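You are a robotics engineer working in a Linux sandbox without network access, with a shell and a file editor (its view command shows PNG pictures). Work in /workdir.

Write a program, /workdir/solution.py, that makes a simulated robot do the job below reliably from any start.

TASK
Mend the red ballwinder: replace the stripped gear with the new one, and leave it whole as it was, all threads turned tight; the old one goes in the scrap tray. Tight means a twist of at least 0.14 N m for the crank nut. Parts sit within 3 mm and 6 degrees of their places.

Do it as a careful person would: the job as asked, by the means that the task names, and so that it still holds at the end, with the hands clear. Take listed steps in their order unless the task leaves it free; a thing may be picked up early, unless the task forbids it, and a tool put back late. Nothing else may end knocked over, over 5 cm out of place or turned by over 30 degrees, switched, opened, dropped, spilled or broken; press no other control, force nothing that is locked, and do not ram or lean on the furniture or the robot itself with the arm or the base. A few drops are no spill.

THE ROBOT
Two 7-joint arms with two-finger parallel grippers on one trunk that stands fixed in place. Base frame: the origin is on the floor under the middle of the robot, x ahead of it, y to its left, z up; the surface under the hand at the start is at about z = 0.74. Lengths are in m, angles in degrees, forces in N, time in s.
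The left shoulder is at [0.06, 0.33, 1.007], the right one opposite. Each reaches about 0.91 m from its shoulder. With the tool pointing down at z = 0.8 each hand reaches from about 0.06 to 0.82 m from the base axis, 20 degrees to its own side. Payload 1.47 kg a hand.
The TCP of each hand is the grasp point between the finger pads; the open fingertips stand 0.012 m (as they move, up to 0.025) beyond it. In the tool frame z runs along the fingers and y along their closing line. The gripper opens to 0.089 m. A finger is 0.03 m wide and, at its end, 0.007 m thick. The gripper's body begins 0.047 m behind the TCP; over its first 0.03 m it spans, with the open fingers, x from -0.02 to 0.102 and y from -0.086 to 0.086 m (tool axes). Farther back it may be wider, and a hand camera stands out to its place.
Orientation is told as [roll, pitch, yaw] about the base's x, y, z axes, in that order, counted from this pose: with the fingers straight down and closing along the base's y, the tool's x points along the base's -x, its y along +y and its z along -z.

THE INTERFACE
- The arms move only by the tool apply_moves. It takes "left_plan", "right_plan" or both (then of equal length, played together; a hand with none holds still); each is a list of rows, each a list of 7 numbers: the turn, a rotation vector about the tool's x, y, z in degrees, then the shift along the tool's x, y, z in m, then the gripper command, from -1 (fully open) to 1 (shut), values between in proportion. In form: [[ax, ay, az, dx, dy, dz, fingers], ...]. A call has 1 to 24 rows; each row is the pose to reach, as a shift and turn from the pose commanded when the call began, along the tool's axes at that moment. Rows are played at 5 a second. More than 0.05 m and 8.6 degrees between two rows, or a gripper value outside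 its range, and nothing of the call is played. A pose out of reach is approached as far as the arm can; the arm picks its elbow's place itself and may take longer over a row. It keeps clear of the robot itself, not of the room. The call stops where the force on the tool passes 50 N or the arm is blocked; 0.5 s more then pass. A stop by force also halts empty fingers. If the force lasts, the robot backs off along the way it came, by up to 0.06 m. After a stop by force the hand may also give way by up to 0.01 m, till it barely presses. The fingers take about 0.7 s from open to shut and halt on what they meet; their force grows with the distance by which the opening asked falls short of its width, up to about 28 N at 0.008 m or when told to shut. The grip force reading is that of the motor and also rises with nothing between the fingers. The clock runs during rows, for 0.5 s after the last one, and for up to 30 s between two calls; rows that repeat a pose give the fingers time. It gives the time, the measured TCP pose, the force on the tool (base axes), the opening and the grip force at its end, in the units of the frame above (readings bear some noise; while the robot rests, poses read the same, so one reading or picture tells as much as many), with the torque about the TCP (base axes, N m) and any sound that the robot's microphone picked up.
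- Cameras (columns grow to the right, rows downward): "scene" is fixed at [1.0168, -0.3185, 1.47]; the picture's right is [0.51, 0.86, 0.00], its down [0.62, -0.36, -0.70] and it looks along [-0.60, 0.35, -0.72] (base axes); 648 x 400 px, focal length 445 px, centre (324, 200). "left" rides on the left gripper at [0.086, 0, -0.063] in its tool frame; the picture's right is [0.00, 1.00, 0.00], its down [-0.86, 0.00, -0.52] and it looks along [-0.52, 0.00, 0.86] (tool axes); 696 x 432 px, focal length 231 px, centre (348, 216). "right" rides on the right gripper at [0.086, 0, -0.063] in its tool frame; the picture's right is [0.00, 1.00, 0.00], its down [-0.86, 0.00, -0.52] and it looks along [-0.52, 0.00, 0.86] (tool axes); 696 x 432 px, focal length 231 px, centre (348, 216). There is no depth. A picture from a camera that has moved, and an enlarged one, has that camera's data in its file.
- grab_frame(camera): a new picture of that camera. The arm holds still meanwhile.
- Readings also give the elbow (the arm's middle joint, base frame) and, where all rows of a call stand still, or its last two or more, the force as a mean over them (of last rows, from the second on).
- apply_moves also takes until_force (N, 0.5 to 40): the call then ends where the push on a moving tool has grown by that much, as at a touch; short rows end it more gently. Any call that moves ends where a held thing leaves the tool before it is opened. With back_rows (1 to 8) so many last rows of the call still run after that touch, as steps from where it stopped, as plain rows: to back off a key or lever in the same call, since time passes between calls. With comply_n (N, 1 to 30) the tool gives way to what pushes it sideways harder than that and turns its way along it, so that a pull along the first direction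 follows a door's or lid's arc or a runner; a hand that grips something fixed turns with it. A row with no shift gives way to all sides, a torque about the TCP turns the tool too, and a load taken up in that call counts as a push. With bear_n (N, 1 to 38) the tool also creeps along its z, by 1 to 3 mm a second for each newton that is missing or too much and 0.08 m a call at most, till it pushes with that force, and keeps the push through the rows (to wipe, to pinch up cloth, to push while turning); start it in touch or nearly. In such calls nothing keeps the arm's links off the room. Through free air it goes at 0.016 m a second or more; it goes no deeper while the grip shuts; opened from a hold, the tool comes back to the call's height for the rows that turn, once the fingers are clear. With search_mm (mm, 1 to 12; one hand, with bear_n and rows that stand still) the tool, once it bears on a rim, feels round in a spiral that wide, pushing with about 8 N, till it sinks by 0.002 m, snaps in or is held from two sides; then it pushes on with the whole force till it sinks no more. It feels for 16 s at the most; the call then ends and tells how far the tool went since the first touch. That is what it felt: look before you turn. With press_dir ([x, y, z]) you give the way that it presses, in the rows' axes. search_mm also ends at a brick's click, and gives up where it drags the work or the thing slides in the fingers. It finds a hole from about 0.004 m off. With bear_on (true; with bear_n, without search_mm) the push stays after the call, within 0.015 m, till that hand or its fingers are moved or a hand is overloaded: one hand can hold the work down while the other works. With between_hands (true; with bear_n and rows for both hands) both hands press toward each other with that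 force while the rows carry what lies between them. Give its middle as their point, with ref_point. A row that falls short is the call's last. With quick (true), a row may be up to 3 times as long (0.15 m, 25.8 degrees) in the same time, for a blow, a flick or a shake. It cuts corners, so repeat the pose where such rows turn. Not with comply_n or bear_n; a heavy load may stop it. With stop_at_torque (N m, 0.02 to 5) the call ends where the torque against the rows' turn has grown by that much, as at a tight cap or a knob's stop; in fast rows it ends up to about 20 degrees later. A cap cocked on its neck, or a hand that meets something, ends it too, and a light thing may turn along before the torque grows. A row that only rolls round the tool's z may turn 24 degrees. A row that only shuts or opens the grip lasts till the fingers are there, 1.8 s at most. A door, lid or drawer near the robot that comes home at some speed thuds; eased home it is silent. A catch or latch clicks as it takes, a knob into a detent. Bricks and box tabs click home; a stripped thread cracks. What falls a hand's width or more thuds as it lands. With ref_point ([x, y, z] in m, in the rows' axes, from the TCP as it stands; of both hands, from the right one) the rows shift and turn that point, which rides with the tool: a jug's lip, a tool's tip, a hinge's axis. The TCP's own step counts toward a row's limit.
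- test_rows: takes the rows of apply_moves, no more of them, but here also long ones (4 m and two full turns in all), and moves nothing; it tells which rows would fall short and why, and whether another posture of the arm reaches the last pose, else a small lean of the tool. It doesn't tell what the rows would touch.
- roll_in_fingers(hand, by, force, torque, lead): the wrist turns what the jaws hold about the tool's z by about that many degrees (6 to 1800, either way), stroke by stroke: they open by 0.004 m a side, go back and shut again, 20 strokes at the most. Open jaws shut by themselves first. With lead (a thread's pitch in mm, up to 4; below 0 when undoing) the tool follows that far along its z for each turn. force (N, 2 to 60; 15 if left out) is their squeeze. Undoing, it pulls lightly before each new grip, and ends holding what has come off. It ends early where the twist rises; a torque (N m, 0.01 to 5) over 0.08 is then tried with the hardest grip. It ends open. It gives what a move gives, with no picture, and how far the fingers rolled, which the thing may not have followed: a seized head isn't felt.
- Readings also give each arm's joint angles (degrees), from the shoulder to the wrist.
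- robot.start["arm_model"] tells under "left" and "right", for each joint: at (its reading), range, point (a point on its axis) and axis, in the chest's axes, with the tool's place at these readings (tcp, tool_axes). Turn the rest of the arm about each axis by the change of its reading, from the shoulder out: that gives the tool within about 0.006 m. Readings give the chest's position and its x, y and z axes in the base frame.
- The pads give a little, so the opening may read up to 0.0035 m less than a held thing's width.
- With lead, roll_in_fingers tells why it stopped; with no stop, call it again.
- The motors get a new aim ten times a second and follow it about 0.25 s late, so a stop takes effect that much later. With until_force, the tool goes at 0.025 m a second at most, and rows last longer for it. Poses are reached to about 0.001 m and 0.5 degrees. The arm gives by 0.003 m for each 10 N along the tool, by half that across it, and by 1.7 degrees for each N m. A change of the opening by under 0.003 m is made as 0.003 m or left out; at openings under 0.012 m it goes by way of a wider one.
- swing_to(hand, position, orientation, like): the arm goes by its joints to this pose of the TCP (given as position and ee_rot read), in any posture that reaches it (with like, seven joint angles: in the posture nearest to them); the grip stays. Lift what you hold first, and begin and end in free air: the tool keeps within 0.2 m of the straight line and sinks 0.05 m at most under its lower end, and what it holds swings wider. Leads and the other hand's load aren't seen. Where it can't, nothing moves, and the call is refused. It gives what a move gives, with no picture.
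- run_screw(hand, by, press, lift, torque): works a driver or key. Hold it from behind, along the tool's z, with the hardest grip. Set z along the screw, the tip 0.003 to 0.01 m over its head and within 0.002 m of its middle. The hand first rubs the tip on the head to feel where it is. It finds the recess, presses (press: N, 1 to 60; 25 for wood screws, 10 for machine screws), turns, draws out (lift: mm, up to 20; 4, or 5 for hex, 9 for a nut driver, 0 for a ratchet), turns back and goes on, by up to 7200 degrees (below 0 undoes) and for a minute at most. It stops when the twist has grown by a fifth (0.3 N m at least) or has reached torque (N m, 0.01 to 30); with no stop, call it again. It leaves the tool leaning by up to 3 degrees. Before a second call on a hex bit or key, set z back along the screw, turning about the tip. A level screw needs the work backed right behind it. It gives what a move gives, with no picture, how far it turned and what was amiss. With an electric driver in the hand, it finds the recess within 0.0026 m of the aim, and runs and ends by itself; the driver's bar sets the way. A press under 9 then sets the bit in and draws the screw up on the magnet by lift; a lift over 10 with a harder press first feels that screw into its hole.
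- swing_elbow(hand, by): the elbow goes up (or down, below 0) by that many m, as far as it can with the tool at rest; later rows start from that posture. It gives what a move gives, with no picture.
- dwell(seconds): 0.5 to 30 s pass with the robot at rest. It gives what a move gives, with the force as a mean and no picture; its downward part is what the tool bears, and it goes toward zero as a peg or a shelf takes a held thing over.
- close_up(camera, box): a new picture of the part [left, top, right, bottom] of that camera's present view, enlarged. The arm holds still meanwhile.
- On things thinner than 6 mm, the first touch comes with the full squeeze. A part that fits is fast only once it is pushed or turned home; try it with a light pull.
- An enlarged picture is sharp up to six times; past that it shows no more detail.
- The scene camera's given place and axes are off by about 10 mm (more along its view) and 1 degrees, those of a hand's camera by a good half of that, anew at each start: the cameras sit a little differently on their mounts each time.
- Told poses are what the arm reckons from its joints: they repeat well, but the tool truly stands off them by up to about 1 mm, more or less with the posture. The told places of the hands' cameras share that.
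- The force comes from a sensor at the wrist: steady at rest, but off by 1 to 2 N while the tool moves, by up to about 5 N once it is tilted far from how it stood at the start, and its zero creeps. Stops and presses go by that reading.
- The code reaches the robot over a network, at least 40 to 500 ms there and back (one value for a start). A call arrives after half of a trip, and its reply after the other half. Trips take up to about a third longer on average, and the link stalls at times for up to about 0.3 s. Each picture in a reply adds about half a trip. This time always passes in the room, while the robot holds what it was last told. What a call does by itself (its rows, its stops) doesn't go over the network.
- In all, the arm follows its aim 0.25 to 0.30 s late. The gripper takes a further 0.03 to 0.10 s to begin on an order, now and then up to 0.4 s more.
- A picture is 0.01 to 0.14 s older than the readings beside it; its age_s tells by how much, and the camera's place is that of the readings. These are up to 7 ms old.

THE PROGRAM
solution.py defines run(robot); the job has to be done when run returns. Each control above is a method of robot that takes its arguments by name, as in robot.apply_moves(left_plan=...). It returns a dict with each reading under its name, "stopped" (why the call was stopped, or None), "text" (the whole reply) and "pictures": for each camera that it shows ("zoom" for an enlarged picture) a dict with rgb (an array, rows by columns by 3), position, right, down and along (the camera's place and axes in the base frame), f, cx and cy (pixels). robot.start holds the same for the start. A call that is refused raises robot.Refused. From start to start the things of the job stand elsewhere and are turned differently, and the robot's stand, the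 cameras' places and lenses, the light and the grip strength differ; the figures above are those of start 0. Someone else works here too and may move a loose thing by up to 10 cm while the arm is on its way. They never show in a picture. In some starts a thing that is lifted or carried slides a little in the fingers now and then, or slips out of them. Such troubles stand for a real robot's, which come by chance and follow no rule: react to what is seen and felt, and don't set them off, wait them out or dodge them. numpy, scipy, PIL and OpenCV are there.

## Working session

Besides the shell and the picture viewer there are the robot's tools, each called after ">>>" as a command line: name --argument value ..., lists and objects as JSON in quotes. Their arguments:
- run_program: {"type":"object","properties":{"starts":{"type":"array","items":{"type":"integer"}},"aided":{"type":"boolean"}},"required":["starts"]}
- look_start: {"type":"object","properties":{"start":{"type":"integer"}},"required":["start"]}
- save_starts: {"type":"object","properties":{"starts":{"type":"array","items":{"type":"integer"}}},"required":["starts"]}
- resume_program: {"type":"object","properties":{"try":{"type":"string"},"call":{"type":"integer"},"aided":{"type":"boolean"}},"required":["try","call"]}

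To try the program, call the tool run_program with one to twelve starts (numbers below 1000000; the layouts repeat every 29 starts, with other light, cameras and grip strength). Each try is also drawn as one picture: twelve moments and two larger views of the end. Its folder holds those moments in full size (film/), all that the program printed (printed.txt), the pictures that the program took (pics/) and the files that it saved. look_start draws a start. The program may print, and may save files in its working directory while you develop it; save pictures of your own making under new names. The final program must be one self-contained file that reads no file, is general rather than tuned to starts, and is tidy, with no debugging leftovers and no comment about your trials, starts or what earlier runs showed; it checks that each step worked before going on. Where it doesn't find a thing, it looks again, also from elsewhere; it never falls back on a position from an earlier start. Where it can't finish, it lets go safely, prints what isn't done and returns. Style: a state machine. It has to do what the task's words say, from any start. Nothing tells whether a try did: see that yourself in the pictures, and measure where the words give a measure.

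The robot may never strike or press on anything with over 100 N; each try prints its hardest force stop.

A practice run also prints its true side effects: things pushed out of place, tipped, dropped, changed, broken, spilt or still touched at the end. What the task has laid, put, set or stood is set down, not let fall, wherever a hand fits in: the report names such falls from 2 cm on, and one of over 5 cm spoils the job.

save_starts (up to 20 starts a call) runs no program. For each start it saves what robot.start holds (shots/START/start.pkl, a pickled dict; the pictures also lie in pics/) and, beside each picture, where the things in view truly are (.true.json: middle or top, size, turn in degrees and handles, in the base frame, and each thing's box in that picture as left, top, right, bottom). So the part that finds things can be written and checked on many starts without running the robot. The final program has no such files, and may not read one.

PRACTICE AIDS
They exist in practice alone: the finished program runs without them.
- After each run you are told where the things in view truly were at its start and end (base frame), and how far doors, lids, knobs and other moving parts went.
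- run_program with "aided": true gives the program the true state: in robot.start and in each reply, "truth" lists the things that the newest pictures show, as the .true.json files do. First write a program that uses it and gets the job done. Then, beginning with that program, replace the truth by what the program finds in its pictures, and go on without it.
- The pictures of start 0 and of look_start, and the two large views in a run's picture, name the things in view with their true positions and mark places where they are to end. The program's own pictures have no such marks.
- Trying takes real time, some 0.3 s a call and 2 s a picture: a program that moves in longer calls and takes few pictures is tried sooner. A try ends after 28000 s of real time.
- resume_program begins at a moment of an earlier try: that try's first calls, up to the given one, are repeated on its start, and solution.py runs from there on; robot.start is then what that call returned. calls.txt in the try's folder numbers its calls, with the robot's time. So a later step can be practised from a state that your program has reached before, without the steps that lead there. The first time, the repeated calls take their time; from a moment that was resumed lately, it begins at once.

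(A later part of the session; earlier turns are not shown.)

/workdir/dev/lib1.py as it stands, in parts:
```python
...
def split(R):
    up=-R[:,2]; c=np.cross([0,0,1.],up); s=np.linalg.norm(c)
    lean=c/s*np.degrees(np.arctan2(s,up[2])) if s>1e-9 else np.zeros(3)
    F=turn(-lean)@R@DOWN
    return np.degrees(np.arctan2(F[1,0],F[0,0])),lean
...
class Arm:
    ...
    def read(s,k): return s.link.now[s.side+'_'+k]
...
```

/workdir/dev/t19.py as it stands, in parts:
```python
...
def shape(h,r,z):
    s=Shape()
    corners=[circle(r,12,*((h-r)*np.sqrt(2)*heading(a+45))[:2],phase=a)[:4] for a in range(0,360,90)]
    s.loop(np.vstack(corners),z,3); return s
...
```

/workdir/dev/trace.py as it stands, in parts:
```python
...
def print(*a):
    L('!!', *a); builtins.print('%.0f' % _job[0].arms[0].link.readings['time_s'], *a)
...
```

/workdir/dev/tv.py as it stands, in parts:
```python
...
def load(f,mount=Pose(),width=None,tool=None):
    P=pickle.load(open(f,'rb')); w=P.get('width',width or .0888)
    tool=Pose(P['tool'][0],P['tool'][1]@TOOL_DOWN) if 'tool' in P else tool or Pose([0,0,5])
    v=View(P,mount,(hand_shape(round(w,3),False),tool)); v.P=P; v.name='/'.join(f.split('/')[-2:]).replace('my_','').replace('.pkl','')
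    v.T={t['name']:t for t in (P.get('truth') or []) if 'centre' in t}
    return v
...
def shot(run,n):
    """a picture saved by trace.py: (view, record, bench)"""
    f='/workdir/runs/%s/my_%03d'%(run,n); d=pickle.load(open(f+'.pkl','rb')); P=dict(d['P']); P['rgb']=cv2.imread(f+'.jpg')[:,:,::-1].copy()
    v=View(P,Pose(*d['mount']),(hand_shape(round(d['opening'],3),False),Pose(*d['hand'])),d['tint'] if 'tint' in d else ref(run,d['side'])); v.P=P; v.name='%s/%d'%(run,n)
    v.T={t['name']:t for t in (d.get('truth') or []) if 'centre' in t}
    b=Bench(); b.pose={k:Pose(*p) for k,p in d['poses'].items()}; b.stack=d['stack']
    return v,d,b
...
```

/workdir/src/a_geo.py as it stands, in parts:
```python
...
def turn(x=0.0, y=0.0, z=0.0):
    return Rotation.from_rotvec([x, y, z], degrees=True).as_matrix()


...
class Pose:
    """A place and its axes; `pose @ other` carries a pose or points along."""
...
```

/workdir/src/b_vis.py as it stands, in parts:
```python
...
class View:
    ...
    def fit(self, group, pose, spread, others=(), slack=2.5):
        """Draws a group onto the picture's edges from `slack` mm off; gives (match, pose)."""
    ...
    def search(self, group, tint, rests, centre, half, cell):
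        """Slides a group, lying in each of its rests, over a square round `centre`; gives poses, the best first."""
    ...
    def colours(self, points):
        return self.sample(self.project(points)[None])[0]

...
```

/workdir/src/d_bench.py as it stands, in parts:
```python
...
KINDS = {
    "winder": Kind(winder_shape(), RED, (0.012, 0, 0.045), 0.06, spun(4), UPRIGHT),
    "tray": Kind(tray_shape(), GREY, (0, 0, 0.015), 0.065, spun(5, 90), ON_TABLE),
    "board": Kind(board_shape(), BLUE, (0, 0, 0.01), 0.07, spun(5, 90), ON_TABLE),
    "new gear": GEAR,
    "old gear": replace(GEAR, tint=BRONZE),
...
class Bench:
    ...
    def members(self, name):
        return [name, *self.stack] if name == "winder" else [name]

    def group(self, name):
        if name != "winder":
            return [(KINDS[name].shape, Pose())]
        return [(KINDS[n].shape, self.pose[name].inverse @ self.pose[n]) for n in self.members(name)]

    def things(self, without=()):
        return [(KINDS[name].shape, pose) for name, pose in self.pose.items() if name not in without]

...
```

```bash
cd /workdir && cat src/e_job.py
```

```text
# ---------------------------------------------------------------- hands and eyes at the bench

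SURVEY_PLACES = ((0.50, 0.17), (0.55, 0.40), (0.40, 0.05), (0.62, 0.20))
SURVEY_HEIGHT = 1.02
SWING_HEIGHT = 0.96
SIDE_ROOM = 0.012
HOVER = 0.05


class Worker:
    """Moves the hands about the bench and finds things on it. One hand works at a time."""

    def __init__(self, robot):
        link = Link(robot)
        self.arms = [Arm(link, "left"), Arm(link, "right")]
        self.bench = Bench()
        self.arms_out = list(self.arms)
        self.part = None    # the name of the part in hand, or next to be taken
        self.held = None    # its pose in the hand's frame while it is held
        self.width = 0.0    # how wide it is where the fingers take it

    # -- moving

    def nearest_arms(self, point):
        return sorted(self.arms, key=lambda arm: np.linalg.norm(point - arm.shoulder))

    def withdraw(self, arm):
        """Takes a hand up and out of the way."""
        if arm.pose.p[2] < SWING_HEIGHT - 0.01:
            self.travel(arm, self.overhead(arm, arm.pose))
        place = arm.shoulder + [0.32, 0.03 * arm.sign, 0.07]
        arm.swing(place, arm.outward(place) + 50 * arm.sign)
        self.arms_out.remove(arm)

    @staticmethod
    def overhead(arm, hand):
        """A level pose high over this one, drawn in as far as the reach asks."""
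        yaw = arm.outward(hand.p) + np.clip(arm.wrist_angle(hand), 20, 340)
        return arm.drawn_in(Pose([*hand.p[:2], max(SWING_HEIGHT, hand.p[2])], turn(z=yaw)), 0.025)

    def go(self, arm, goal):
        """Makes this the working hand and takes it to goal."""
        for other in [a for a in self.arms_out if a is not arm]:
            self.withdraw(other)
        self.arm = arm
        if arm not in self.arms_out:
            self.arms_out.append(arm)
            above = self.overhead(arm, goal)
            arm.swing(above.p, above.yaw)
        self.travel(arm, goal)

    def outline(self, opening, held=None):
        """Points all over the gripper and the part in it, in the hand's frame."""
        body = hand_shape(round(opening, 3), True).surface
        return np.vstack([body, held @ KINDS[self.part].shape.surface]) if held else body

    def travel(self, arm, goal):
        """Goes over everything on the bench: high with an empty hand, low with a part."""
        ground = Relief(self.bench.things(), 0.01)
        body = self.outline(arm.opening, self.held)
        way = (goal.p - arm.aim.p) * [1, 1, 0]
        floors = (0.0,) if np.linalg.norm(way) < 0.05 else (0.025,) if self.held else (0.125, 0.085, 0.035)
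        for floor in floors:
            routes = [self.route(arm, goal, aside * heading(bearing(way) + 90), body, ground, TABLE + floor)
                      for aside in (0, 0.06, -0.06, 0.12, -0.12, 0.18, -0.18)]
            routes = [route for route in routes if route]
            if routes:
                return arm.move(*min(routes, key=self.route_cost), step=0.016 if self.held else 0.035)
        raise Setback(f"no clear way for the {arm.side} hand")

    @staticmethod
    def route_cost(route):
        steps = np.diff([pose.p for pose in route], axis=0)
        return np.linalg.norm(steps * [1, 1, 2], axis=1).sum()

    def route(self, arm, goal, aside, body, ground, floor):
        """A way that bulges to one side, rises once and sinks once; None if it leaves the arm's reach."""
        start = arm.aim
        line = [start, *arm.between(start, goal, 0.012 if aside.any() or self.held else 0.022)]
        bulge = np.sin(np.linspace(0, np.pi, len(line)))
        line = [pose.shifted(aside * k) for pose, k in zip(line, bulge)]
        lowest = []
        for pose in line:
            points = pose @ body
            lowest.append(pose.p[2] + max(0.004 - ground.headroom(points), floor - points[:, 2].min()))
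        lowest = np.maximum(lowest, min(start.p[2], goal.p[2]))
        padded = np.pad(lowest, 1, "edge")
        lowest = np.max([padded[:-2], lowest, padded[2:]], axis=0)
        heights = np.minimum(np.maximum.accumulate(lowest), np.maximum.accumulate(lowest[::-1])[::-1])
        path = [Pose([*pose.p[:2], z], pose.R) for pose, z in zip(line, heights)]
        if all(arm.spare_reach(pose) > 0 for pose in path[1:-1] + path[:1] * (len(path) > 2) + path[-1:]):
            return [path[0], *path, path[-1], goal] if len(path) > 2 else [*path, goal]
        return None

    # -- seeing

    def in_the_way(self, without):
        things = self.bench.things(without)
        return things + [(KINDS[self.part].shape, self.arm.pose @ self.held)] if self.held else things

    def credit(self, view, name, pose):
        """How believable it is, 0 to 1, that a thing lies like this: by its place and its colour."""
        if name == "winder":
            possible = not self.arm.calibrated or abs(pose.p[2] - TABLE) < 0.004
        else:
            possible = self.bench.has_room(name, pose)
        return possible * min(1.0, 0.6 + colour_share(view, name, pose, self.in_the_way([name])))

    def recognise(self, view, name, near, thorough=False):
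        """Fits a thing in a close-up, round the pose `near`; gives (match, pose)."""
        kind, group = KINDS[name], self.bench.group(name)
        others = self.in_the_way(self.bench.members(name))

        def best_of(guesses, slack):
            fits = [view.fit(group, guess, kind.spread, others, slack) for guess in guesses]
            return max(((m * self.credit(view, name, p) if m > 0.4 else 0, p) for m, p in fits), key=lambda f: f[0])

        match, pose = best_of([near], 2.5)
        floor = TABLE if self.arm.calibrated else near.p[2]
        for rests, fineness, keep in ((kind.rests, 32, 3), (kind.leanings, 18, 16))[:1 + thorough]:
            if match < SURE_MATCH and rests:
                guesses = [pose]
                for ledge in LEDGES if name in PARTS else LEDGES[:1]:
                    centre = view.behind(near @ kind.middle, floor + ledge + kind.middle[2]) - kind.middle[2] * UP
                    found = view.search(group, kind.tint, rests, centre, 0.025, kind.radius / fineness)
                    guesses += distinct(found, keep, 0.006, 12)
                match, pose = best_of([pose, best_of(guesses, 3.5)[1]], 1.5)
        if kind.lookalikes:
            match, pose = best_of([pose @ Pose(R=turn(z=yaw)) for yaw in (0, *kind.lookalikes)], 1.5)
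        lowest = (pose @ kind.shape.surface)[:, 2].min() - TABLE
        if name in PARTS and abs(lowest) < 0.003:
            pose = Pose(view.behind(pose.p, pose.p[2] - lowest), pose.R)
        return match, pose

    def see(self, name):
        """Measures a thing from where the hand is; gives the name of what isn't where it was, if any."""
        name = "winder" if name in self.bench.stack else name
        kind, pose = KINDS[name], self.bench.pose[name]
        view = self.arm.view(pose @ kind.middle, kind.radius + 0.008)
        match, pose = self.recognise(view, name, pose)
        if match < GOOD_MATCH:
            return name
        self.bench.note(name, pose)
        return self.bench.stack[-1] if name == "winder" and not self.see_stack(view) else None

    def see_stack(self, view):
        """Measures the winder's fixed parts, then each loose one that shows."""
        bench = self.bench
        _, pose = view.fit([(KINDS["winder"].shape, Pose())], bench.pose["winder"],
                           (0.1, 0.1, 0.03, 0.01, 0.01, 0.1), self.in_the_way(["winder"]), 0.5)
        bench.pose["winder"] = pose
        for name in bench.stack[::-1][:2]:
            last, seat = bench.pose[name], bench.seat(name)
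            guesses = [last, seat, last.shifted(0.002 * UP), last.shifted(-0.002 * UP)]
            if name == "crank":
                guesses += [seat @ Pose(R=turn(z=yaw)) @ Pose((0, 0.001, 0.0012), turn(x=6)) for yaw in (-4, 0, 4)]
            spread = KINDS[name].spread if name == bench.stack[-1] or name == "crank" else (0.1,) * 5 + (1,)
            match, pose = view.best_fit(bench.group(name), guesses, spread, self.in_the_way([name]), 1.5)
            if match > GOOD_MATCH - 0.1:
                bench.pose[name] = pose
            elif name == bench.stack[-1] and not self.held:
                return False
        return True

    def see_held(self):
        """Measures how the part lies in the fingers; False if it can't be made out."""
        arm, kind = self.arm, KINDS[self.part]
        self.check_grip()
        hand, group = arm.pose, self.bench.group(self.part)
        view = arm.view(hand @ self.held @ kind.middle, kind.radius + 0.004)
        pads = Pose((0.005 - fingertip(self.width)) * UP)

        def slid(xs, zs, pitches, yaws):
            return [hand @ pads @ Pose.step([x, 0, z, 0, pitch, 0]) @ pads.inverse @ self.held @ Pose(R=turn(z=yaw))
                    for x, z, pitch, yaw in itertools.product(xs, zs, pitches, yaws if kind.lookalikes else [0])]

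        match, pose = view.best_fit(group, slid((0, -3, 3), (0, -3), (0, -7, 7), (0, -5, 5)), kind.spread)
        if match < SURE_MATCH:
            guesses = slid((0, -4, 4), (0, -3, -6, -9), (0, -8, 8, -16, 16, -25, 25), (0, -5, 5))
            match, pose = view.best_fit(group, [pose, *guesses], kind.spread)
        if kind.lookalikes:
            twins = [pose @ Pose(R=turn(z=yaw)) for yaw in (0, *kind.lookalikes)]
            match, pose = view.best_fit(group, twins, kind.spread, slack=1.5)
        if match > GOOD_MATCH:
            self.held = hand.inverse @ pose
        return match > GOOD_MATCH

    def still_holds(self):
        return -0.004 < self.arm.opening - self.width < 0.003

    def check_grip(self):
        if not self.still_holds():
            raise Setback(f"the {self.part} slipped out of the fingers")

    def lookout(self, name, near):
        """A pose close to `near` from which the camera sees a thing past the part in hand."""
        arm, kind, bench = self.arm, KINDS[name], self.bench
        marks = bench.pose[name] @ kind.shape.points
        weights = np.exp(-np.linalg.norm(marks - near @ self.held.p, axis=1) / 0.025)
        ground, body = Relief(bench.things(), 0.005), self.outline(arm.opening, self.held)
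        best, best_score = near, -np.inf
        for way, distance in itertools.product(range(0, 360, 45), (0.015, 0.03, 0.045, 0.06)):
            hand = near.shifted(distance * heading(near.yaw + way))
            if arm.spare_reach(hand) > 0.003 and ground.headroom(hand @ body) > 0.003:
                camera = arm.camera(hand)
                x, y, z = (camera.inverse @ marks).T
                seen = (np.abs([x, y]).T * arm.focal < z[:, None] * PICTURE * 0.45).all(1)
                for shape, pose in [(hand_shape(round(arm.opening, 3), False), hand), *bench.things(),
                                    (KINDS[self.part].shape, hand @ self.held)]:
                    seen[seen] = ~shape.hides(pose.inverse @ marks[seen], pose.inverse @ camera.p)
                score = weights[seen].sum() / weights.sum() - 2 * distance
                if score > best_score:
                    best, best_score = hand, score
        return best

    def tray_or_board(self, view, near):
        match, board = self.recognise(view, "board", near)
        return "board" if match + 0.15 * shows_peg(view, board) > self.recognise(view, "tray", near)[0] else "tray"

    def likely_poses(self, name, around, half, view):
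        """Where a wide picture suggests that a thing may be, the likeliest first."""
        bench, kind, group = self.bench, KINDS[name], self.bench.group(name)
        centre, cell = np.array([*around[:2], TABLE]), kind.radius / 22
        guesses = distinct(view.search(group, kind.tint, kind.rests, centre, half, cell), 8, 0.02)
        middle = bench.pose["winder"] @ [0.03, 0, 0]
        if name in PARTS and np.linalg.norm(middle - centre) < half:
            for ledge in LEDGES[1:]:
                guesses += distinct(view.search(group, kind.tint, kind.rests, middle + ledge * UP, 0.1, cell), 3, 0.02)
            guesses += [bench.seat(name).shifted(height * UP) for height in (0, 0.007, 0.016)]
        fits = [view.fit(group, guess, kind.spread, slack=4) for guess in guesses]
        rated = [(match + 0.4 * colour_share(view, name, pose) + 0.2 * (self.credit(view, name, pose) > 0), pose)
                 for match, pose in fits]
        return distinct([pose for rating, pose in sorted(rated, key=lambda r: -r[0]) if rating > 0.6], 4, 0.02)

    def spot(self, name, around, half, view, thorough=False):
        """Searches a wide picture for a thing, and checks the likeliest places in close-ups."""
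        kind, close_ups, best = KINDS[name], {}, (GOOD_MATCH, None)
        places = self.likely_poses(name, around, half, view)
        for leaning, place in itertools.product((False, True)[:1 + thorough], places):
            if place not in close_ups:
                close_ups[place] = self.arm.view(place @ kind.middle, kind.radius + 0.02)
            close_up = close_ups[place]
            match, pose = self.recognise(close_up, name, place, leaning)
            if (match > best[0] and colour_share(close_up, name, pose, self.in_the_way([name])) > 0.2
                    and (name not in ("tray", "board") or self.tray_or_board(close_up, pose) == name)):
                best = match, pose
            if best[1] and (best[0] > SURE_MATCH or name not in PARTS):
                break
        if best[1]:
            self.bench.note(name, best[1])
        return best[1] is not None

    def find(self, name, near=None, arms=None):
        """Looks for a thing round `near`, then over the whole table from several places."""
        arms = [self.arm] if self.held else arms or self.arms
        lookouts = []
        if near is not None:
            near = np.array([*near[:2], TABLE])
            arm = min(arms, key=lambda a: np.linalg.norm(near - a.shoulder) - 0.2 * (a in self.arms_out))
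            angles = sorted((60, 180, 300), key=lambda angle: abs(angle - arm.wrist_angle(arm.pose)))
            hands = [arm.aim] * bool(self.held) + [arm.viewpoint(near, 0.22, angle) for angle in angles]
            lookouts += [(arm, hand, near, 0.22) for hand in hands]
        for place, arm in itertools.product(SURVEY_PLACES, arms):
            hand = self.survey_pose(arm, place)
            lookouts.append((arm, hand, hand.p + [0.1, 0, 0], 0.3))
        for arm, hand, around, half in lookouts:
            self.go(arm, hand)
            if not self.held and arm.opening < 0.08:
                arm.set_opening(FULL_OPENING)
            if self.spot(name, around, half, arm.view(), thorough=near is not None and name in PARTS):
                return
        raise Setback(f"can't find the {name}")

    @staticmethod
    def survey_pose(arm, place):
        place = np.array([place[0], place[1] * arm.sign, SURVEY_HEIGHT])
        return Pose(place, turn(z=arm.outward(place) + 180 - 160 * arm.sign))

    def calibrate_camera(self, arm):
        """Finds how the camera truly sits on its hand, from four views of the winder."""
        bench, group, sightings = self.bench, self.bench.group("winder"), []
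        middle = bench.pose["winder"] @ KINDS["winder"].middle
        aside = heading(arm.outward(middle) + 90)
        for angle, shift, distance in ((40, 0.04, 0.15), (130, -0.03, 0.125), (220, 0.03, 0.14), (310, -0.04, 0.125)):
            self.go(arm, arm.viewpoint(middle + shift * aside, distance, angle * arm.sign))
            view = arm.view(middle, 0.075)
            match, pose = self.recognise(view, "winder", bench.pose["winder"])
            if match < GOOD_MATCH:
                raise Setback("the winder isn't where it was")
            _, pose = view.fit(group, pose, LOOSE, slack=1)
            sightings.append((view, *view.edges(group, pose)[:2]))
        mount, winder, error = solve_mount(sightings, pose)
        if error > 0.8 * MM:
            raise Setback("the views of the winder don't agree")
        arm.mount, arm.calibrated = mount, True
        bench.note("winder", winder)
```

```bash
cd /workdir && cat src/f_run.py
```

```text
# ---------------------------------------------------------------- the job

PITCH = 1.25
TIGHT = 0.22
ON_THE_AXIS = 1.2 * MM
MOST_SETBACKS = 20
MOST_STEPS = 250


class State(enum.Enum):
    SURVEY = enum.auto()
    SEARCH = enum.auto()
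    CHOOSE = enum.auto()
    UNSCREW = enum.auto()
    PICK = enum.auto()
    PUT_DOWN = enum.auto()
    FIT = enum.auto()
    TIGHTEN = enum.auto()
    INSPECT = enum.auto()
    RECOVER = enum.auto()
    GIVE_UP = enum.auto()
    DONE = enum.auto()


class Job(Worker):
    """The state machine: each state is the method of its name and returns the next state."""

    def __init__(self, robot):
        super().__init__(robot)
        self.nut_is_tight = False
        self.setbacks = 0
        self.target = None      # the hand pose that the present step aims for
        self.shunned = []       # those at which a step went wrong
        self.lost = {"new gear": None, "tray": None}    # things to look for, and where they were last

    def work(self):
        state = State.SURVEY
        for step in itertools.count():
            if state is State.DONE:
                return
            if step == MOST_STEPS:
                state = State.GIVE_UP
            try:
                state = getattr(self, state.name.lower())()
            except Setback as setback:
                print(f"{state.name}: {setback}")
                state = State.DONE if state is State.GIVE_UP else State.RECOVER

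    # -- planning

    def destination(self):
        """Where the part goes next: the tray, the spindle or the table."""
        bench = self.bench
        below = [name for name in bench.stack if name != self.part]
        if self.part == "old gear":
            return "tray"
        if below + [self.part] == FINISHED_STACK[:len(below) + 1] and all(map(bench.is_seated, below)):
            return "winder"
        return "table"

    def spots(self, destination):
        bench = self.bench
        if destination == "tray":
            return [bench.pose["tray"] @ [x, y, TRAY_FLOOR] for x in (0, -0.01, 0.01) for y in (0, -0.01, 0.01)]
        near = bench.pose["winder"].p * [1, 0.5, 1] - [0.13, 0, 0]
        spots = [spot for spot in bench.free_spots(self.part, near)
                 if all(arm.spare_reach(Pose(spot + 0.08 * UP)) > 0.02 for arm in self.arms)]
        return spots[:20] + spots[20:100:4]

    def setting(self, held):
        """The hand's lean that comes closest to turning the part upright, and the tilt that it leaves."""
        up = held.R @ KINDS[self.part].stable[0][2]
        pitch = np.clip(bearing([up[2], -up[0]]), -28, 55)
        roll = np.clip(np.degrees(np.arcsin(np.clip(up[1], -1, 1))), -20, 20)
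        R = turn(x=roll) @ turn(y=pitch) if abs(up[1]) < 0.85 else turn()
        return R, np.degrees(np.arccos(np.clip(R[2] @ up, -1, 1)))

    def placements(self, destination, held, width, yaw):
        """Hand poses that put the part, held like this, where it goes; each with a cost."""
        kind = KINDS[self.part]
        if destination == "winder":
            crooked = held.tilt > 3 or np.hypot(*held.p[:2]) > ON_THE_AXIS if self.part == "nut" else held.tilt > 25
            if crooked or width != kind.width:
                return []
            return [(self.bench.seat(self.part) @ Pose(R=turn(z=a)) @ held.inverse, 0) for a in kind.seat_yaws]
        R, tilt = self.setting(held)
        if destination == "tray" and tilt > 15:
            return []
        lowest = min((self.outline(opening, held) @ R[2]).min() for opening in (width, width + SIDE_ROOM))
        hand = Pose(-R @ (held @ kind.middle) * [1, 1, 0] - lowest * UP, R)
        return [(Pose(spot, turn(z=yaw + extra)) @ hand, rank / 10)
                for rank, spot in enumerate(self.spots(destination)) for extra in range(0, 360, 20)]

    def awkwardness(self, arm, hand, start):
        """The cost of a hand pose: its strain, the roll from `start`, and earlier setbacks there."""
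        roll = abs(arm.wrist_angle(hand) - arm.wrist_angle(start)) if start else 200
        failures = sum(np.linalg.norm(hand.p - bad.p) < 0.012 and hand.gap(bad)[1] < 20 for bad in self.shunned)
        return arm.strain(hand) + roll / 200 + 3 * failures

    def best_placement(self, arm, start, held, width, destination, ground):
        body = self.outline(width + SIDE_ROOM)
        options = [(cost + self.awkwardness(arm, hand, start), hand)
                   for hand, cost in self.placements(destination, held, width, start.yaw)]
        for cost, hand in sorted(options, key=lambda option: option[0]):
            if cost < np.inf and ground.headroom(hand @ body) > -0.5 * MM:
                return cost, hand
        return np.inf, None

    def plan_placement(self, destination):
        arm, ground = self.arm, Relief(self.bench.things(), 0.002)
        self.target = self.best_placement(arm, arm.pose, self.held, self.width, destination, ground)[1]
        return self.target

    def open_grips(self, grips, ground):
        """Those of the grips that a hand can get to, the cheapest first: (cost, arm, hand, held, width)."""
        kind, options = KINDS[self.part], []
        for (held, width, poorness), arm in itertools.product(grips, self.arms):
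            hand = self.bench.pose[self.part] @ held.inverse
            cost = poorness + self.awkwardness(arm, hand, arm.pose if arm in self.arms_out else None)
            lined_up = np.linalg.norm(hand @ (HOVER * UP) - arm.aim.p) < 0.01 and hand.gap(arm.aim)[1] < 14
            options.append((cost - 0.5 * lined_up, arm, hand, held, width))
        for cost, arm, hand, held, width in sorted(options, key=lambda option: option[0]):
            body = self.outline(width + SIDE_ROOM)
            if (cost < np.inf and kind.fits_between_fingers(held, width)
                    and (hand @ self.outline(width))[:, 2].min() > TABLE
                    and all(ground.headroom(hand @ (body + back * UP)) > 0 for back in (0, 0.015, 0.03, HOVER))):
                yield cost, arm, hand, held, width

    def plan_grip(self):
        """Picks the arm and the grip that serve to take the part and to put it where it goes, or else to right it."""
        kind, ground = KINDS[self.part], Relief(self.bench.things(without=[self.part]), 0.002)
        destination, best = self.destination(), (np.inf,)
        for cost, arm, hand, held, width in self.open_grips(kind.grips(), ground):
            if cost < best[0]:
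                rest = 0 if destination == "table" else self.best_placement(arm, hand, held, width, destination, ground)[0]
                best = min(best, (cost + min(rest, 20), arm, hand, held, width), key=lambda option: option[0])
        if best[0] > 2.5 and self.shunned or best[0] == np.inf:
            grips = [(held, width, poorness + max(0, self.setting(held)[1] - 15) / 4)
                     for held, width, poorness in kind.rough_grips(self.bench.pose[self.part])]
            cost, *rough = next(self.open_grips(grips, ground), (np.inf,))
            best = min(best, (cost + 2 + 20 * (destination != "table"), *rough), key=lambda option: option[0])
        if best[0] == np.inf:
            raise Setback(f"no way to grip the {self.part}")
        _, arm, self.target, held, self.width = best
        return arm, self.target, held

    # -- shared steps

    def look_at(self, name):
        """Measures a thing from where the hand is, and reports it lost if it isn't there."""
        missing = self.see(name)
        if missing:
            self.lost[missing] = self.bench.pose[missing].p
            if missing != "winder":
                self.bench.forget(missing)
            raise Setback(f"the {missing} isn't where it was")

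    def straddle(self):
        """Brings open fingers down on both sides of the part; gives the planned grip."""
        arm, hand, held = self.plan_grip()
        for _ in range(4):
            planned = hand
            self.go(arm, arm.drawn_in(planned @ Pose(HOVER * UP), 0.004))
            arm.set_opening(self.width + SIDE_ROOM)
            self.look_at(self.part)
            arm, hand, held = self.plan_grip()
            shift, angle = hand.gap(planned)
            if arm is self.arm and shift < 0.012 and angle < 20 and abs(arm.opening - self.width - SIDE_ROOM) < 0.004:
                break
        else:
            raise Setback(f"the {self.part} is somewhere else at each look")
        arm.move(hand @ Pose(0.03 * UP))
        if arm.feel(hand, 5, 0.003) and arm.pose.gap(hand)[0] > 0.002:
            raise Setback(f"the fingers met something on the way to the {self.part}")
        arm.settle(hand)
        return held

    def take(self, held):
        """Books the part as being in the hand, and draws it straight up until it is clear of everything."""
        arm, bench = self.arm, self.bench
        on_spindle, self.held = self.part in bench.stack, held
        bench.forget(self.part)
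        if on_spindle:
            self.see_held()
        self.lift_clear()

    def lift_clear(self):
        arm, winder = self.arm, self.bench.pose["winder"]
        goals = [arm.pose @ self.held]
        on_spindle = np.linalg.norm((goals[0].p - winder.p)[:2]) < 0.008 and goals[0].tilt < 25
        if self.part == "crank" and on_spindle:
            goals.append(Pose([*winder.p[:2], goals[0].p[2] + 0.004], turn(z=goals[0].yaw)))
        headroom = Relief(self.bench.things(), 0.01).headroom(goals[-1] @ KINDS[self.part].shape.surface)
        goals.append(goals[-1].shifted(max(0.008 - headroom, 0 if on_spindle else 0.022) * UP))
        for goal in goals[1:]:
            touched = arm.feel(goal @ self.held.inverse, 10, 0.004)
            self.check_grip()
            if touched:
                raise Setback(f"the {self.part} is caught on something")

    def release(self):
        """Opens the fingers, backs off and books the part as lying where they left it."""
        pose = self.arm.pose @ self.held
        self.arm.set_opening(self.width + SIDE_ROOM)
        self.held = None
        self.bench.note(self.part, pose)
        self.back_off()
        self.shunned.clear()

    def back_off(self):
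        arm = self.arm
        arm.move(arm.aim @ Pose(0.025 * UP), arm.drawn_in(arm.aim @ Pose(HOVER * UP), 0.004), step=0.0125)

    def lower(self, hand, near, beyond=0.003):
        """Lowers the held part, slowly for the last stretch; gives how far above `hand` it stopped."""
        arm = self.arm
        if not arm.feel(hand.shifted(near * UP), 4, 0.003):
            arm.feel(hand.shifted(-beyond * UP), 3, 0.001)
        self.check_grip()
        return arm.pose.p[2] - hand.p[2]

    def centre_on_nut(self):
        """Levels the open hand round the nut, on the spindle's axis."""
        self.look_at("winder")
        kind, winder = KINDS["nut"], self.bench.pose["winder"]
        height = self.bench.pose["nut"].p[2] + kind.tips[2] + fingertip(kind.width)
        hand = Pose([*winder.p[:2], height], turn(z=self.arm.pose.yaw))
        if self.arm.pose.gap(hand)[0] > 0.005:
            raise Setback("the winder has moved under the hand")
        self.arm.settle(hand)

    def roll_nut(self, by, torque):
        """Turns the nut with the wrist and books how far it should have gone; gives the reason for a stop."""
        before = self.arm.pose.p[2]
        stopped = self.arm.roll(by=by, force=22, lead=float(np.copysign(PITCH, by)), torque=torque)
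        self.bench.pose["nut"] = self.bench.pose["nut"].shifted((self.arm.pose.p[2] - before) * UP)
        return stopped

    def nut_height(self):
        return self.bench.off_seat("nut").p[2]

    # -- states

    def survey(self):
        """Calibrates each camera on the winder and looks over its side of the table."""
        bench = self.bench
        for arm in [arm for arm in self.arms if not arm.calibrated]:
            self.find("winder", bench.pose["winder"].p if bench.pose["winder"].p.any() else None, [arm])
            self.calibrate_camera(arm)
            self.go(arm, self.survey_pose(arm, SURVEY_PLACES[0]))
            view = arm.view()
            bench.note_bare_table(view)
            for name in ("new gear", "board", "tray"):
                if name not in bench.pose and self.spot(name, arm.pose.p + [0.15, 0.12 * arm.sign, 0], 0.25, view):
                    self.lost.pop(name, None)
        return State.SEARCH

    def search(self):
        """Finds the things whose place isn't known."""
        for name, near in list(self.lost.items()):
            self.find(name, near)
            del self.lost[name]
        return State.CHOOSE

    def choose(self):
        """Decides on the next step from what is in the hand and on the spindle."""
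        bench, stack = self.bench, self.bench.stack
        if self.held:
            return State.FIT if self.destination() == "winder" else State.PUT_DOWN
        for self.part in filter(bench.is_astray, PARTS):
            return State.PICK
        if stack != FINISHED_STACK[:len(stack)] or not all(map(bench.is_seated, stack)):
            self.part, self.nut_is_tight = stack[-1], False
            return State.UNSCREW if self.part == "nut" else State.PICK
        if not bench.is_scrapped():
            self.part = "old gear"
            return State.PICK
        if stack != FINISHED_STACK:
            self.part = FINISHED_STACK[len(stack)]
            return State.PICK
        if not self.nut_is_tight:
            self.part = "nut"
            self.straddle()
            return State.TIGHTEN
        return State.INSPECT

    def unscrew(self):
        held = self.straddle()
        turns = self.nut_height() < THREAD_LENGTH - 0.0015
        for by in (-40, -800, -800, -800, -500, -400) if turns else (-300, -500):
            self.centre_on_nut()
            if "come off" in self.roll_nut(by, 0.5):
                break
        else:
            self.centre_on_nut()
            if self.nut_height() < THREAD_LENGTH - 0.002:
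                raise Setback("the nut doesn't come off")
            self.arm.set_opening(0)
        self.take(held)
        return State.CHOOSE

    def pick(self):
        held = self.straddle()
        self.arm.set_opening(0)
        if not self.still_holds():
            raise Setback(f"the fingers didn't close on the {self.part}")
        self.take(held)
        self.see_held()
        return State.CHOOSE

    def put_down(self, destination=None):
        """Sets the held part down in the tray or on a free spot of the table, as upright as the hand can."""
        destination = destination or self.destination()
        hand = self.plan_placement(destination)
        if hand and destination == "tray":
            self.go(self.arm, self.lookout("tray", hand.shifted(0.035 * UP)))
            self.look_at("tray")
        for _ in range(2):
            hand = self.plan_placement(destination) or self.plan_placement("table")
            if not hand:
                raise Setback(f"no room to put down the {self.part}")
            self.go(self.arm, hand.shifted(0.02 * UP))
            before = self.held
            if not self.see_held() or (np.array(before.gap(self.held)) < (0.002, 3)).all():
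                break
        if self.lower(hand, 0.006, 0.008) > 0.006:
            self.bench.note_clutter(hand @ self.held @ KINDS[self.part].shape.surface)
        self.release()
        self.look_at(self.part)
        return State.CHOOSE

    def fit(self):
        """Lowers the held part onto the spindle."""
        arm, kind = self.arm, KINDS[self.part]
        clear = (SPINDLE_TOP + 0.007 - kind.seat) * UP
        hand = self.plan_placement("winder") if len(self.shunned) < 2 else None
        if hand:
            self.go(arm, self.lookout("winder", hand.shifted(clear)))
            self.look_at("winder")
            if self.destination() != "winder":
                return State.CHOOSE
            planned, hand = hand, self.plan_placement("winder")
            if hand and planned.gap(hand)[0] > 0.02:
                return State.FIT
        if hand:
            self.go(arm, hand.shifted(clear))
            hand = self.plan_placement("winder") if self.see_held() else None
        if not hand:
            return self.put_down("table")
        self.go(arm, hand.shifted(clear))
        entry = hand.shifted((kind.entry + 0.002 - kind.seat) * UP)
        if self.part == "nut":
            hand = hand.shifted(THREAD_LENGTH * UP)
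        if arm.feel(entry, 4, 0.003):
            raise Setback(f"the {self.part} met something over the spindle")
        arm.settle(entry)
        self.lower(hand, 0.003)
        for attempt in itertools.count():
            self.check_grip()
            if arm.pose.p[2] < hand.p[2] + 0.002:
                break
            if attempt == 3:
                self.see_held()
                if (arm.pose @ self.held).p[2] > TABLE + kind.seat + 0.002 + THREAD_LENGTH * (self.part == "nut"):
                    raise Setback(f"the {self.part} doesn't go down on the spindle")
                break
            arm.feel_round()
        if self.part != "nut":
            self.release()
            self.look_at("winder")
            return State.CHOOSE
        self.bench.note("nut", arm.pose @ self.held)
        self.held = None
        self.roll_nut(360, TIGHT)
        return State.TIGHTEN

    def tighten(self):
        """Runs the nut down its thread until the twist rises with the nut on its seat."""
        for _ in range(8):
            self.centre_on_nut()
            by = np.clip(self.nut_height() / MM / PITCH * 360 + 100, 140, 860)
            if "twist" in self.roll_nut(float(by), TIGHT):
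                self.look_at("winder")
                self.nut_is_tight = self.nut_height() < 0.0012
                break
        self.back_off()
        return State.CHOOSE if self.nut_is_tight else State.UNSCREW

    def inspect(self):
        """Looks at the finished winder and at the tray, then takes the hands away."""
        for name in ("winder", "tray"):
            middle = self.bench.pose[name] @ KINDS[name].middle
            arm = self.arm if self.arm.spare_reach(Pose(middle + 0.1 * UP)) > 0 else self.nearest_arms(middle)[0]
            self.go(arm, arm.viewpoint(middle, 0.13, np.clip(arm.wrist_angle(arm.pose), 40, 320)))
            self.look_at(name)
        self.look_at("old gear")
        if self.left_to_do():
            return State.CHOOSE
        self.withdraw(self.arm)
        print("Done: the new gear is in, the nut is tight and the old gear is in the tray.")
        return State.DONE

    def recover(self):
        """Gets the hand clear and takes stock after a setback."""
        self.setbacks += 1
        if self.setbacks > MOST_SETBACKS:
            return State.GIVE_UP
        arm = self.arm
        if self.held and not self.still_holds():
            if arm.opening > 0.003:
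                arm.feel(Pose([*arm.aim.p[:2], TABLE + 0.015], arm.aim.R), 3, 0.003)
            self.lost[self.part], self.held = arm.pose @ self.held @ KINDS[self.part].middle, None
        elif self.target and not self.lost:
            self.shunned.append(self.target)
        self.target = None
        if self.held:
            self.lift_clear()
        elif arm.pose.p[2] < TABLE + 0.15:
            if arm.fingers == 1 and arm.opening > 0.003:
                arm.set_opening(arm.opening + SIDE_ROOM)
            clear = arm.aim @ Pose(0.02 * UP)
            arm.move(clear, arm.drawn_in(Pose([*clear.p[:2], TABLE + 0.17], clear.R), 0.004), step=0.012)
        return State.SURVEY

    def give_up(self):
        print("Not done:", "; ".join(self.left_to_do()) or "the last check")
        if self.held:
            self.put_down("table")
        for arm in list(self.arms_out):
            self.withdraw(arm)
        return State.DONE

    def left_to_do(self):
        bench = self.bench
        missing = [f"the {name} isn't fitted" for name in FINISHED_STACK
                   if name not in bench.stack or not bench.is_seated(name)]
        return missing + ["the nut isn't tight"] * (not self.nut_is_tight) + [
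            "the old gear isn't in the tray"] * (not bench.is_scrapped())


def run(robot):
    Job(robot).work()
```

```bash
cd /workdir && cat build.sh dev/trace.py dev/inject.py dev/ed.py dev/lg.sh dev/tv.py; cat dev/t23.py dev/dd.py; ls runs | tail -30; df -h /workdir
```

```text
#!/bin/bash
# build.sh [dev file ...]: joins the sources into solution.py
cd /workdir; cat src/*.py "$@" > solution.py; python3 -m py_compile solution.py && wc -l solution.py


# ================= development trace (not part of the final program)
import pickle, time, traceback, builtins
_log = open('my_log.txt', 'w'); _n = [0]; _job = [None]
def _fmt(p):
    if p is None: return 'None'
    y, l = yaw_and_lean(p.R)
    return '[%.1f %.1f %.1f] yaw %.1f lean (%.1f %.1f)' % (*(p.p * 1000), y, l[0], l[1])
def L(*a):
    t = _job[0].arms[0].link.readings['time_s'] if _job[0] else 0
    _log.write('%7.1f ' % t + ' '.join(_fmt(x) if isinstance(x, Pose) else ('%.3f' % x if isinstance(x, (float, np.floating)) else str(x)) for x in a) + '\n'); _log.flush()
def _wrap(cls, name, before=None, after=None):
    f = cls.__dict__[name]
    def g(self, *a, **k):
        if before: before(self, *a, **k)
        r = f(self, *a, **k)
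        if after: after(self, r, *a, **k)
        return r
    setattr(cls, name, g)
def _save(self, v, *a):
    _n[0] += 1; v.tag = '%03d' % _n[0]; j = _job[0]
    P = dict(v.picture); rgb = P.pop('rgb'); cv2.imwrite('my_%s.jpg' % v.tag, rgb[:, :, ::-1], [cv2.IMWRITE_JPEG_QUALITY, 97])
    T = lambda p: None if p is None else (p.p, p.R)
    pickle.dump(dict(P=P, mount=T(self.mount), hand=T(self.pose), opening=self.opening, side=self.side, part=j.part, held=T(j.held), calibrated=self.calibrated, tint=self.table_tint, width=j.width,
                     poses={k: T(p) for k, p in j.bench.pose.items()}, stack=list(j.bench.stack), truth=_truth[0]), open('my_%s.pkl' % v.tag, 'wb'))
    L('   pic', v.tag, self.side, self.pose)
    for t in _truth[0] or []:
        if 'centre' in t and t.get('yaw') is not None and TRUTH_LOG: L('        true', t['name'], t['centre'], t.get('yaw'), t.get('tilt'))
TRUTH_LOG = False
_truth = [None]
_wrap(View, '__init__', after=lambda s, r, picture, *a: setattr(s, 'picture', picture))
_wrap(Arm, 'view', after=_save)
def _call(self, r, control, **k):
    if 'truth' in r: _truth[0] = r['truth']
    if control in ('grab_frame', 'close_up'): return
    side = k.get('hand') or ('left' if 'left_plan' in k else 'right'); arm = _job[0].arms[side == 'right']
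    extra = [x for x in r['text'].split('\n') if not x.startswith(('left', 'right', 'chest', 'time_s', 'truth'))]
    L('      ', control[:5], side[0], len(k.get(side + '_plan', [])), {a: b for a, b in k.items() if 'plan' not in a and a not in ('hand', 'like', 'position', 'orientation')} or '', arm.pose, 'w %.1f' % (arm.opening * 1000),
      'F', arm.reading('wrist_force'), 'Tz', arm.reading('wrist_torque')[2], 'q', [int(q) for q in arm.reading('joint angles')], ' | '.join(extra)[:170])
_wrap(Link, 'call', after=_call)
_wrap(Worker, 'recognise', after=lambda s, r, v, name, *a: L('   recognise', getattr(v, 'tag', ''), name, a[1:], float(r[0]), r[1]))
_wrap(Worker, 'see_held', after=lambda s, r: L('   held', r, s.part, s.held))
def _stack(s, r, v):
    L('   stack', r, s.bench.pose['winder'])
    for n in s.bench.stack[::-1][:2]: L('        ', n, s.bench.off_seat(n), s.bench.is_seated(n))
_wrap(Worker, 'see_stack', after=_stack)
_wrap(Worker, 'calibrate_camera', after=lambda s, r, arm: L('   mount', arm.side, (arm.mount.p * 1000).round(2), turn_vector(arm.mount.R).round(2), s.bench.pose['winder']))
_sm = solve_mount
def solve_mount(*a):
    r = _sm(*a); L('   mount error mm', r[2] * 1000); return r
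_bf = View.best_fit
def _best(self, group, guesses, *a, **k):
    r = _bf(self, group, guesses, *a, **k)
    nm = [n for n, kd in KINDS.items() if kd.shape is group[0][0]][-1]
    L('     fit', getattr(self, 'tag', ''), nm, len(guesses), r[0]); return r
View.best_fit = _best
_wrap(Job, 'plan_grip', after=lambda s, r, *a: L('   grip', r[0].side, r[1], 'held', r[2], 'w', s.width, '->', s.destination(), 'left %.0f' % s.setting(r[2])[1]))
for _s in State:
    if _s.name.lower() in Job.__dict__:
        _wrap(Job, _s.name.lower(), before=lambda s, *a, _s=_s: L('==', _s.name, s.part, s.bench.stack, 'real %.0f cpu %.0f' % (time.time() - _t0, time.process_time() - _c0)))
def print(*a):
    L('!!', *a); builtins.print('%.0f' % _job[0].arms[0].link.readings['time_s'], *a)
_t0, _c0 = time.time(), time.process_time()
def run(robot):
    _job[0] = Job(robot)
    try:
        _job[0].work()
    except Exception:
        L(traceback.format_exc()); builtins.print(traceback.format_exc()[-900:])
    L('end real %.0f cpu %.0f' % (time.time() - _t0, time.process_time() - _c0))


# ================= injected drops (development only)
_drop = dict(left=None)
_play = Arm.play
def _play_drop(self, poses, **options):
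    j = _job[0]
    if j.held is not None and _drop['left'] is not None and self.fingers > 0.9 and 'bear_n' not in options:
        last = self.aim
        for i, p in enumerate(poses):
            _drop['left'] -= np.linalg.norm(p.p - last.p); last = p
            if _drop['left'] <= 0 and i < 22:
                _drop['left'] = None; part = poses[:i + 2]
                f = 1 - 2 * (self.opening + 0.014) / FULL_OPENING
                moves = [self.aim.inverse @ q for q in part]
                rows = [[*(TOOL_DOWN @ turn_vector(m.R)).tolist(), *(TOOL_DOWN @ m.p).tolist(), 1.0 if k < max(0, i - 1) else f] for k, m in enumerate(moves)]
                self.link.call("apply_moves", **{f"{self.side}_plan": rows}); self.aim = part[-1]
                L('!! INJECTED DROP', j.part, self.pose @ j.held)
                _play(self, [self.aim])
                return 'the held thing left the tool' if self.opening < 0.003 else _play(self, poses[i + 2:], **options)
    return _play(self, poses, **options)
Arm.play = _play_drop
def sub(f,a,b):
    f='/workdir/src/'+{'a':'a_geo','b':'b_vis','c':'c_arm','d':'d_bench','e':'e_job','f':'f_run'}.get(f,f)+'.py'
    s=open(f).read(); assert s.count(a)==1,(f,s.count(a),a); open(f,'w').write(s.replace(a,b))
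def between(f,a,b,new):
    """replaces from the start of a up to (not including) b"""
    f='/workdir/src/'+{'a':'a_geo','b':'b_vis','c':'c_arm','d':'d_bench','e':'e_job','f':'f_run'}.get(f,f)+'.py'
    s=open(f).read(); assert s.count(a)==1,(f,s.count(a),a); i=s.index(a); j=s.index(b,i+1) if b else len(s); open(f,'w').write(s[:i]+new+s[j:])
#!/bin/bash
# lg.sh RUN FROM TO: a short form of the trace
awk -v a=$2 -v b=$3 '$1>=a && $1<=b' /workdir/runs/$1/my_log.txt | grep -v '== SURVEY\|== CHOOSE' | sed 's/ q \[[^]]*\]//; s/ Tz [-0-9.]*//; s/stopped in row/STOP/; s/ (.* hand): the force on the tool changed by.*//; s/ real .*//; s/   */ /g; s/until_force/uf/' | cut -c1-${4:-200}
import sys,pickle,glob,time,json
sys.path.insert(0,'/workdir'); from mont import mont
exec(compile(''.join(open(f).read() for f in sorted(glob.glob('/workdir/src/*.py'))),'src','exec'))
np.set_printoptions(precision=4,suppress=True,linewidth=170)
def fmt(p):
    y,l=yaw_and_lean(p.R); return '[%.1f %.1f %.1f] yaw %.1f lean (%.1f %.1f)'%(*(p.p*1000),y,l[0],l[1])
def load(f,mount=Pose(),width=None,tool=None):
    P=pickle.load(open(f,'rb')); w=P.get('width',width or .0888)
    tool=Pose(P['tool'][0],P['tool'][1]@TOOL_DOWN) if 'tool' in P else tool or Pose([0,0,5])
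    v=View(P,mount,(hand_shape(round(w,3),False),tool)); v.P=P; v.name='/'.join(f.split('/')[-2:]).replace('my_','').replace('.pkl','')
    v.T={t['name']:t for t in (P.get('truth') or []) if 'centre' in t}
    return v
@functools.cache
def ref(run,side):
    for f in sorted(glob.glob('/workdir/runs/%s/my_*.pkl'%run)):
        if pickle.load(open(f,'rb'))['side']==side: return np.median(tint_of(cv2.imread(f[:-3]+'jpg')[30:260,150:550,::-1]),axis=(0,1))
def shot(run,n):
    """a picture saved by trace.py: (view, record, bench)"""
    f='/workdir/runs/%s/my_%03d'%(run,n); d=pickle.load(open(f+'.pkl','rb')); P=dict(d['P']); P['rgb']=cv2.imread(f+'.jpg')[:,:,::-1].copy()
    v=View(P,Pose(*d['mount']),(hand_shape(round(d['opening'],3),False),Pose(*d['hand'])),d['tint'] if 'tint' in d else ref(run,d['side'])); v.P=P; v.name='%s/%d'%(run,n)
    v.T={t['name']:t for t in (d.get('truth') or []) if 'centre' in t}
    b=Bench(); b.pose={k:Pose(*p) for k,p in d['poses'].items()}; b.stack=d['stack']
    return v,d,b
def draw(v,group,pose,others=(),sc=1,im=None,txt=''):
    if im is None: im=cv2.resize(v.P['rgb'][:,:,::-1].copy(),None,fx=sc,fy=sc,interpolation=cv2.INTER_CUBIC)
    X,u,n=v.edges(group,pose,others)
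    if len(X):
        off,w=v.nearest_edges(u,n,3)
        for q,o,ww in zip(u,off,w):
            cv2.circle(im,tuple(((q*sc-.5)*16).astype(int).tolist()),14,(0,255,0) if ww>.3 and abs(o)<1 else (255,0,255) if ww>.3 else (255,128,0),-1,cv2.LINE_AA,4)
    cv2.putText(im,v.name+' '+txt,(3,14),0,.5,(0,255,0),1)
    return im
exec(open('/workdir/dev/dd.py').read())
class FA:
    calibrated=True
    def view(s,point,r):
        s.n+=1
        for v in s.views:
            if v.inside(v.project(point+np.array([[r,0,0],[-r,0,0],[0,r,0],[0,-r,0]])*.55)).all(): return v
        return s.views[-1]
D=drops(); known={}
for d in D[int(sys.argv[1])::2]:
    nm=d['name']; k=KINDS[nm]; P=d['pics']
    for i,(kind,n) in enumerate(P):
        if kind!='wide': continue
        v,r,b=shot(d['run'],n); t=v.T.get(TRUE[nm])
        w=Worker.__new__(Worker); w.bench=b; w.held=None; w.arm=FA(); w.arm.n=0
        w.arm.views=[shot(d['run'],m)[0] for kk,m in P[i+1:i+3] if kk!='wide'][::-1]+[v]
        if not t or (len(sys.argv)>2 and nm not in sys.argv[2:]): continue
        t0=time.time(); c=np.array(t['centre']) if t else np.zeros(3)
        L=w.likely_poses(nm,d['near'],.22,v); t1=time.time()
        rank=[int(np.linalg.norm(v.behind(p@k.middle,c[2])-c)*1000) for p in L]
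        ok=w.spot(nm,d['near'],.22,v,True)
        e='err %.1f tilt %.0f/%s'%(np.linalg.norm(b.pose[nm]@((k.shape.surface.min(0)+k.shape.surface.max(0))/2)-c)*1000,b.pose[nm].tilt,t and t['tilt'])+' stack'*(nm in b.stack) if ok else 'NOT FOUND %s'%(t and (t['centre'],t['tilt']),)
        if ok and float(e.split()[1])>8 and t:
            vv=w.arm.view(b.pose[nm]@k.middle,k.radius+.02); cv2.imwrite('/tmp/bad_%s.png'%v.name[9:].replace('/','_'),draw(vv,[(k.shape,Pose())],b.pose[nm],txt='%.2f'%vv.fit([(k.shape,Pose())],b.pose[nm],LOOSE)[0]))
        if t and (not ok or float(e.split()[1])>3 or rank[0]>20): print(v.name[9:],nm,rank,e,'%.0f+%.0fs'%(t1-t0,time.time()-t1),flush=True)
exec(open('/workdir/dev/tv.py').read())
TRUE = {'nut': 'crank nut', 'crank': 'ballwinder crank', 'guard': 'gear guard', 'old gear': 'stripped gear', 'new gear': 'new gear'}
def drops(pattern='015_start*'):
    out=[]
    for run in sorted(glob.glob('/workdir/runs/'+pattern)):
        for l in open(run+'/my_log.txt'):
            w=l.split()
            if 'DROPPED' in w: out.append(dict(run=run.split('/')[-1],name=l.split('DROPPED ')[1].split(' [')[0],pics=[]))
            if 'DATA' in w:
                out[-1]['pics'].append((w[-5],int(w[-4]))); out[-1]['near']=np.array([float(x) for x in w[-3:]])
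    return out
010_start6
010_start8
011_start0
011_start8
012_start0
012_start1
012_start10
012_start12
012_start16
012_start20
012_start25
012_start27
012_start28
012_start3
012_start6
012_start8
013_start3
014_start3
015_start11
015_start13
015_start14
015_start15
015_start17
015_start18
015_start2
015_start4
015_start5
015_start6
015_start7
015_start9
Filesystem      Size  Used Avail Use% Mounted on
/dev/vda        252G  2.5G   79G   4% /
```

```bash
cd /workdir && cat > dev/t24.py <<'E'
exec(open('/workdir/dev/tv.py').read())
import collections
S=collections.defaultdict(list); M=collections.defaultdict(list)
for run in sorted(glob.glob('/workdir/runs/012_*')):
    run=run.split('/')[-1]; tb={}
    for f in sorted(glob.glob('/workdir/runs/%s/my_*.pkl'%run)):
        sd=pickle.load(open(f,'rb'))['side']
        if sd not in tb: tb[sd]=np.median(np.log(cv2.imread(f[:-3]+'jpg')[30:260,150:550]+8.).mean(2))
        if len(tb)==2: break
    for l in open('/workdir/runs/%s/my_log.txt'%run):
        if ' recognise ' not in l: continue
        import re
        m=re.search(r'recognise (\d+) ([a-z ]+?) (?:\(.*?\) )?([\d.]+) \[(.*?)\] yaw (\S+) lean \((\S+) (\S+)\)',l)
        if not m: continue
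        n,nm,mt=int(m[1]),m[2],float(m[3])
        if mt<.55: continue
        pose=Pose(np.array(m[4].split(),float)/1000,turn(float(m[6]),float(m[7]))@turn(z=float(m[5])))
        v,d,b=shot(run,n)
        if not d['calibrated']: continue
        k=KINDS[nm]; c=np.log(v.colours(pose@k.shape.core)+8).mean(1)-tb[d['side']]
        S[nm].append(np.percentile(c,(25,50,75)))
        M[nm].append((mt,v.fit(b.group(nm),pose,k.spread,b.things(b.members(nm)),1.5)[0]))
for nm in S:
    a=np.array(S[nm]); m=np.array(M[nm]); print(nm,len(a),'light med',np.percentile(a[:,1],(0,10,50,90,100)).round(2),'75%',np.percentile(a[:,2],(50,100)).round(2),'match old',np.percentile(m[:,0],(0,10,50)).round(2),'new',np.percentile(m[:,1],(0,10,50)).round(2))
E
python3 dev/t24.py
```

```text
(no output)
```

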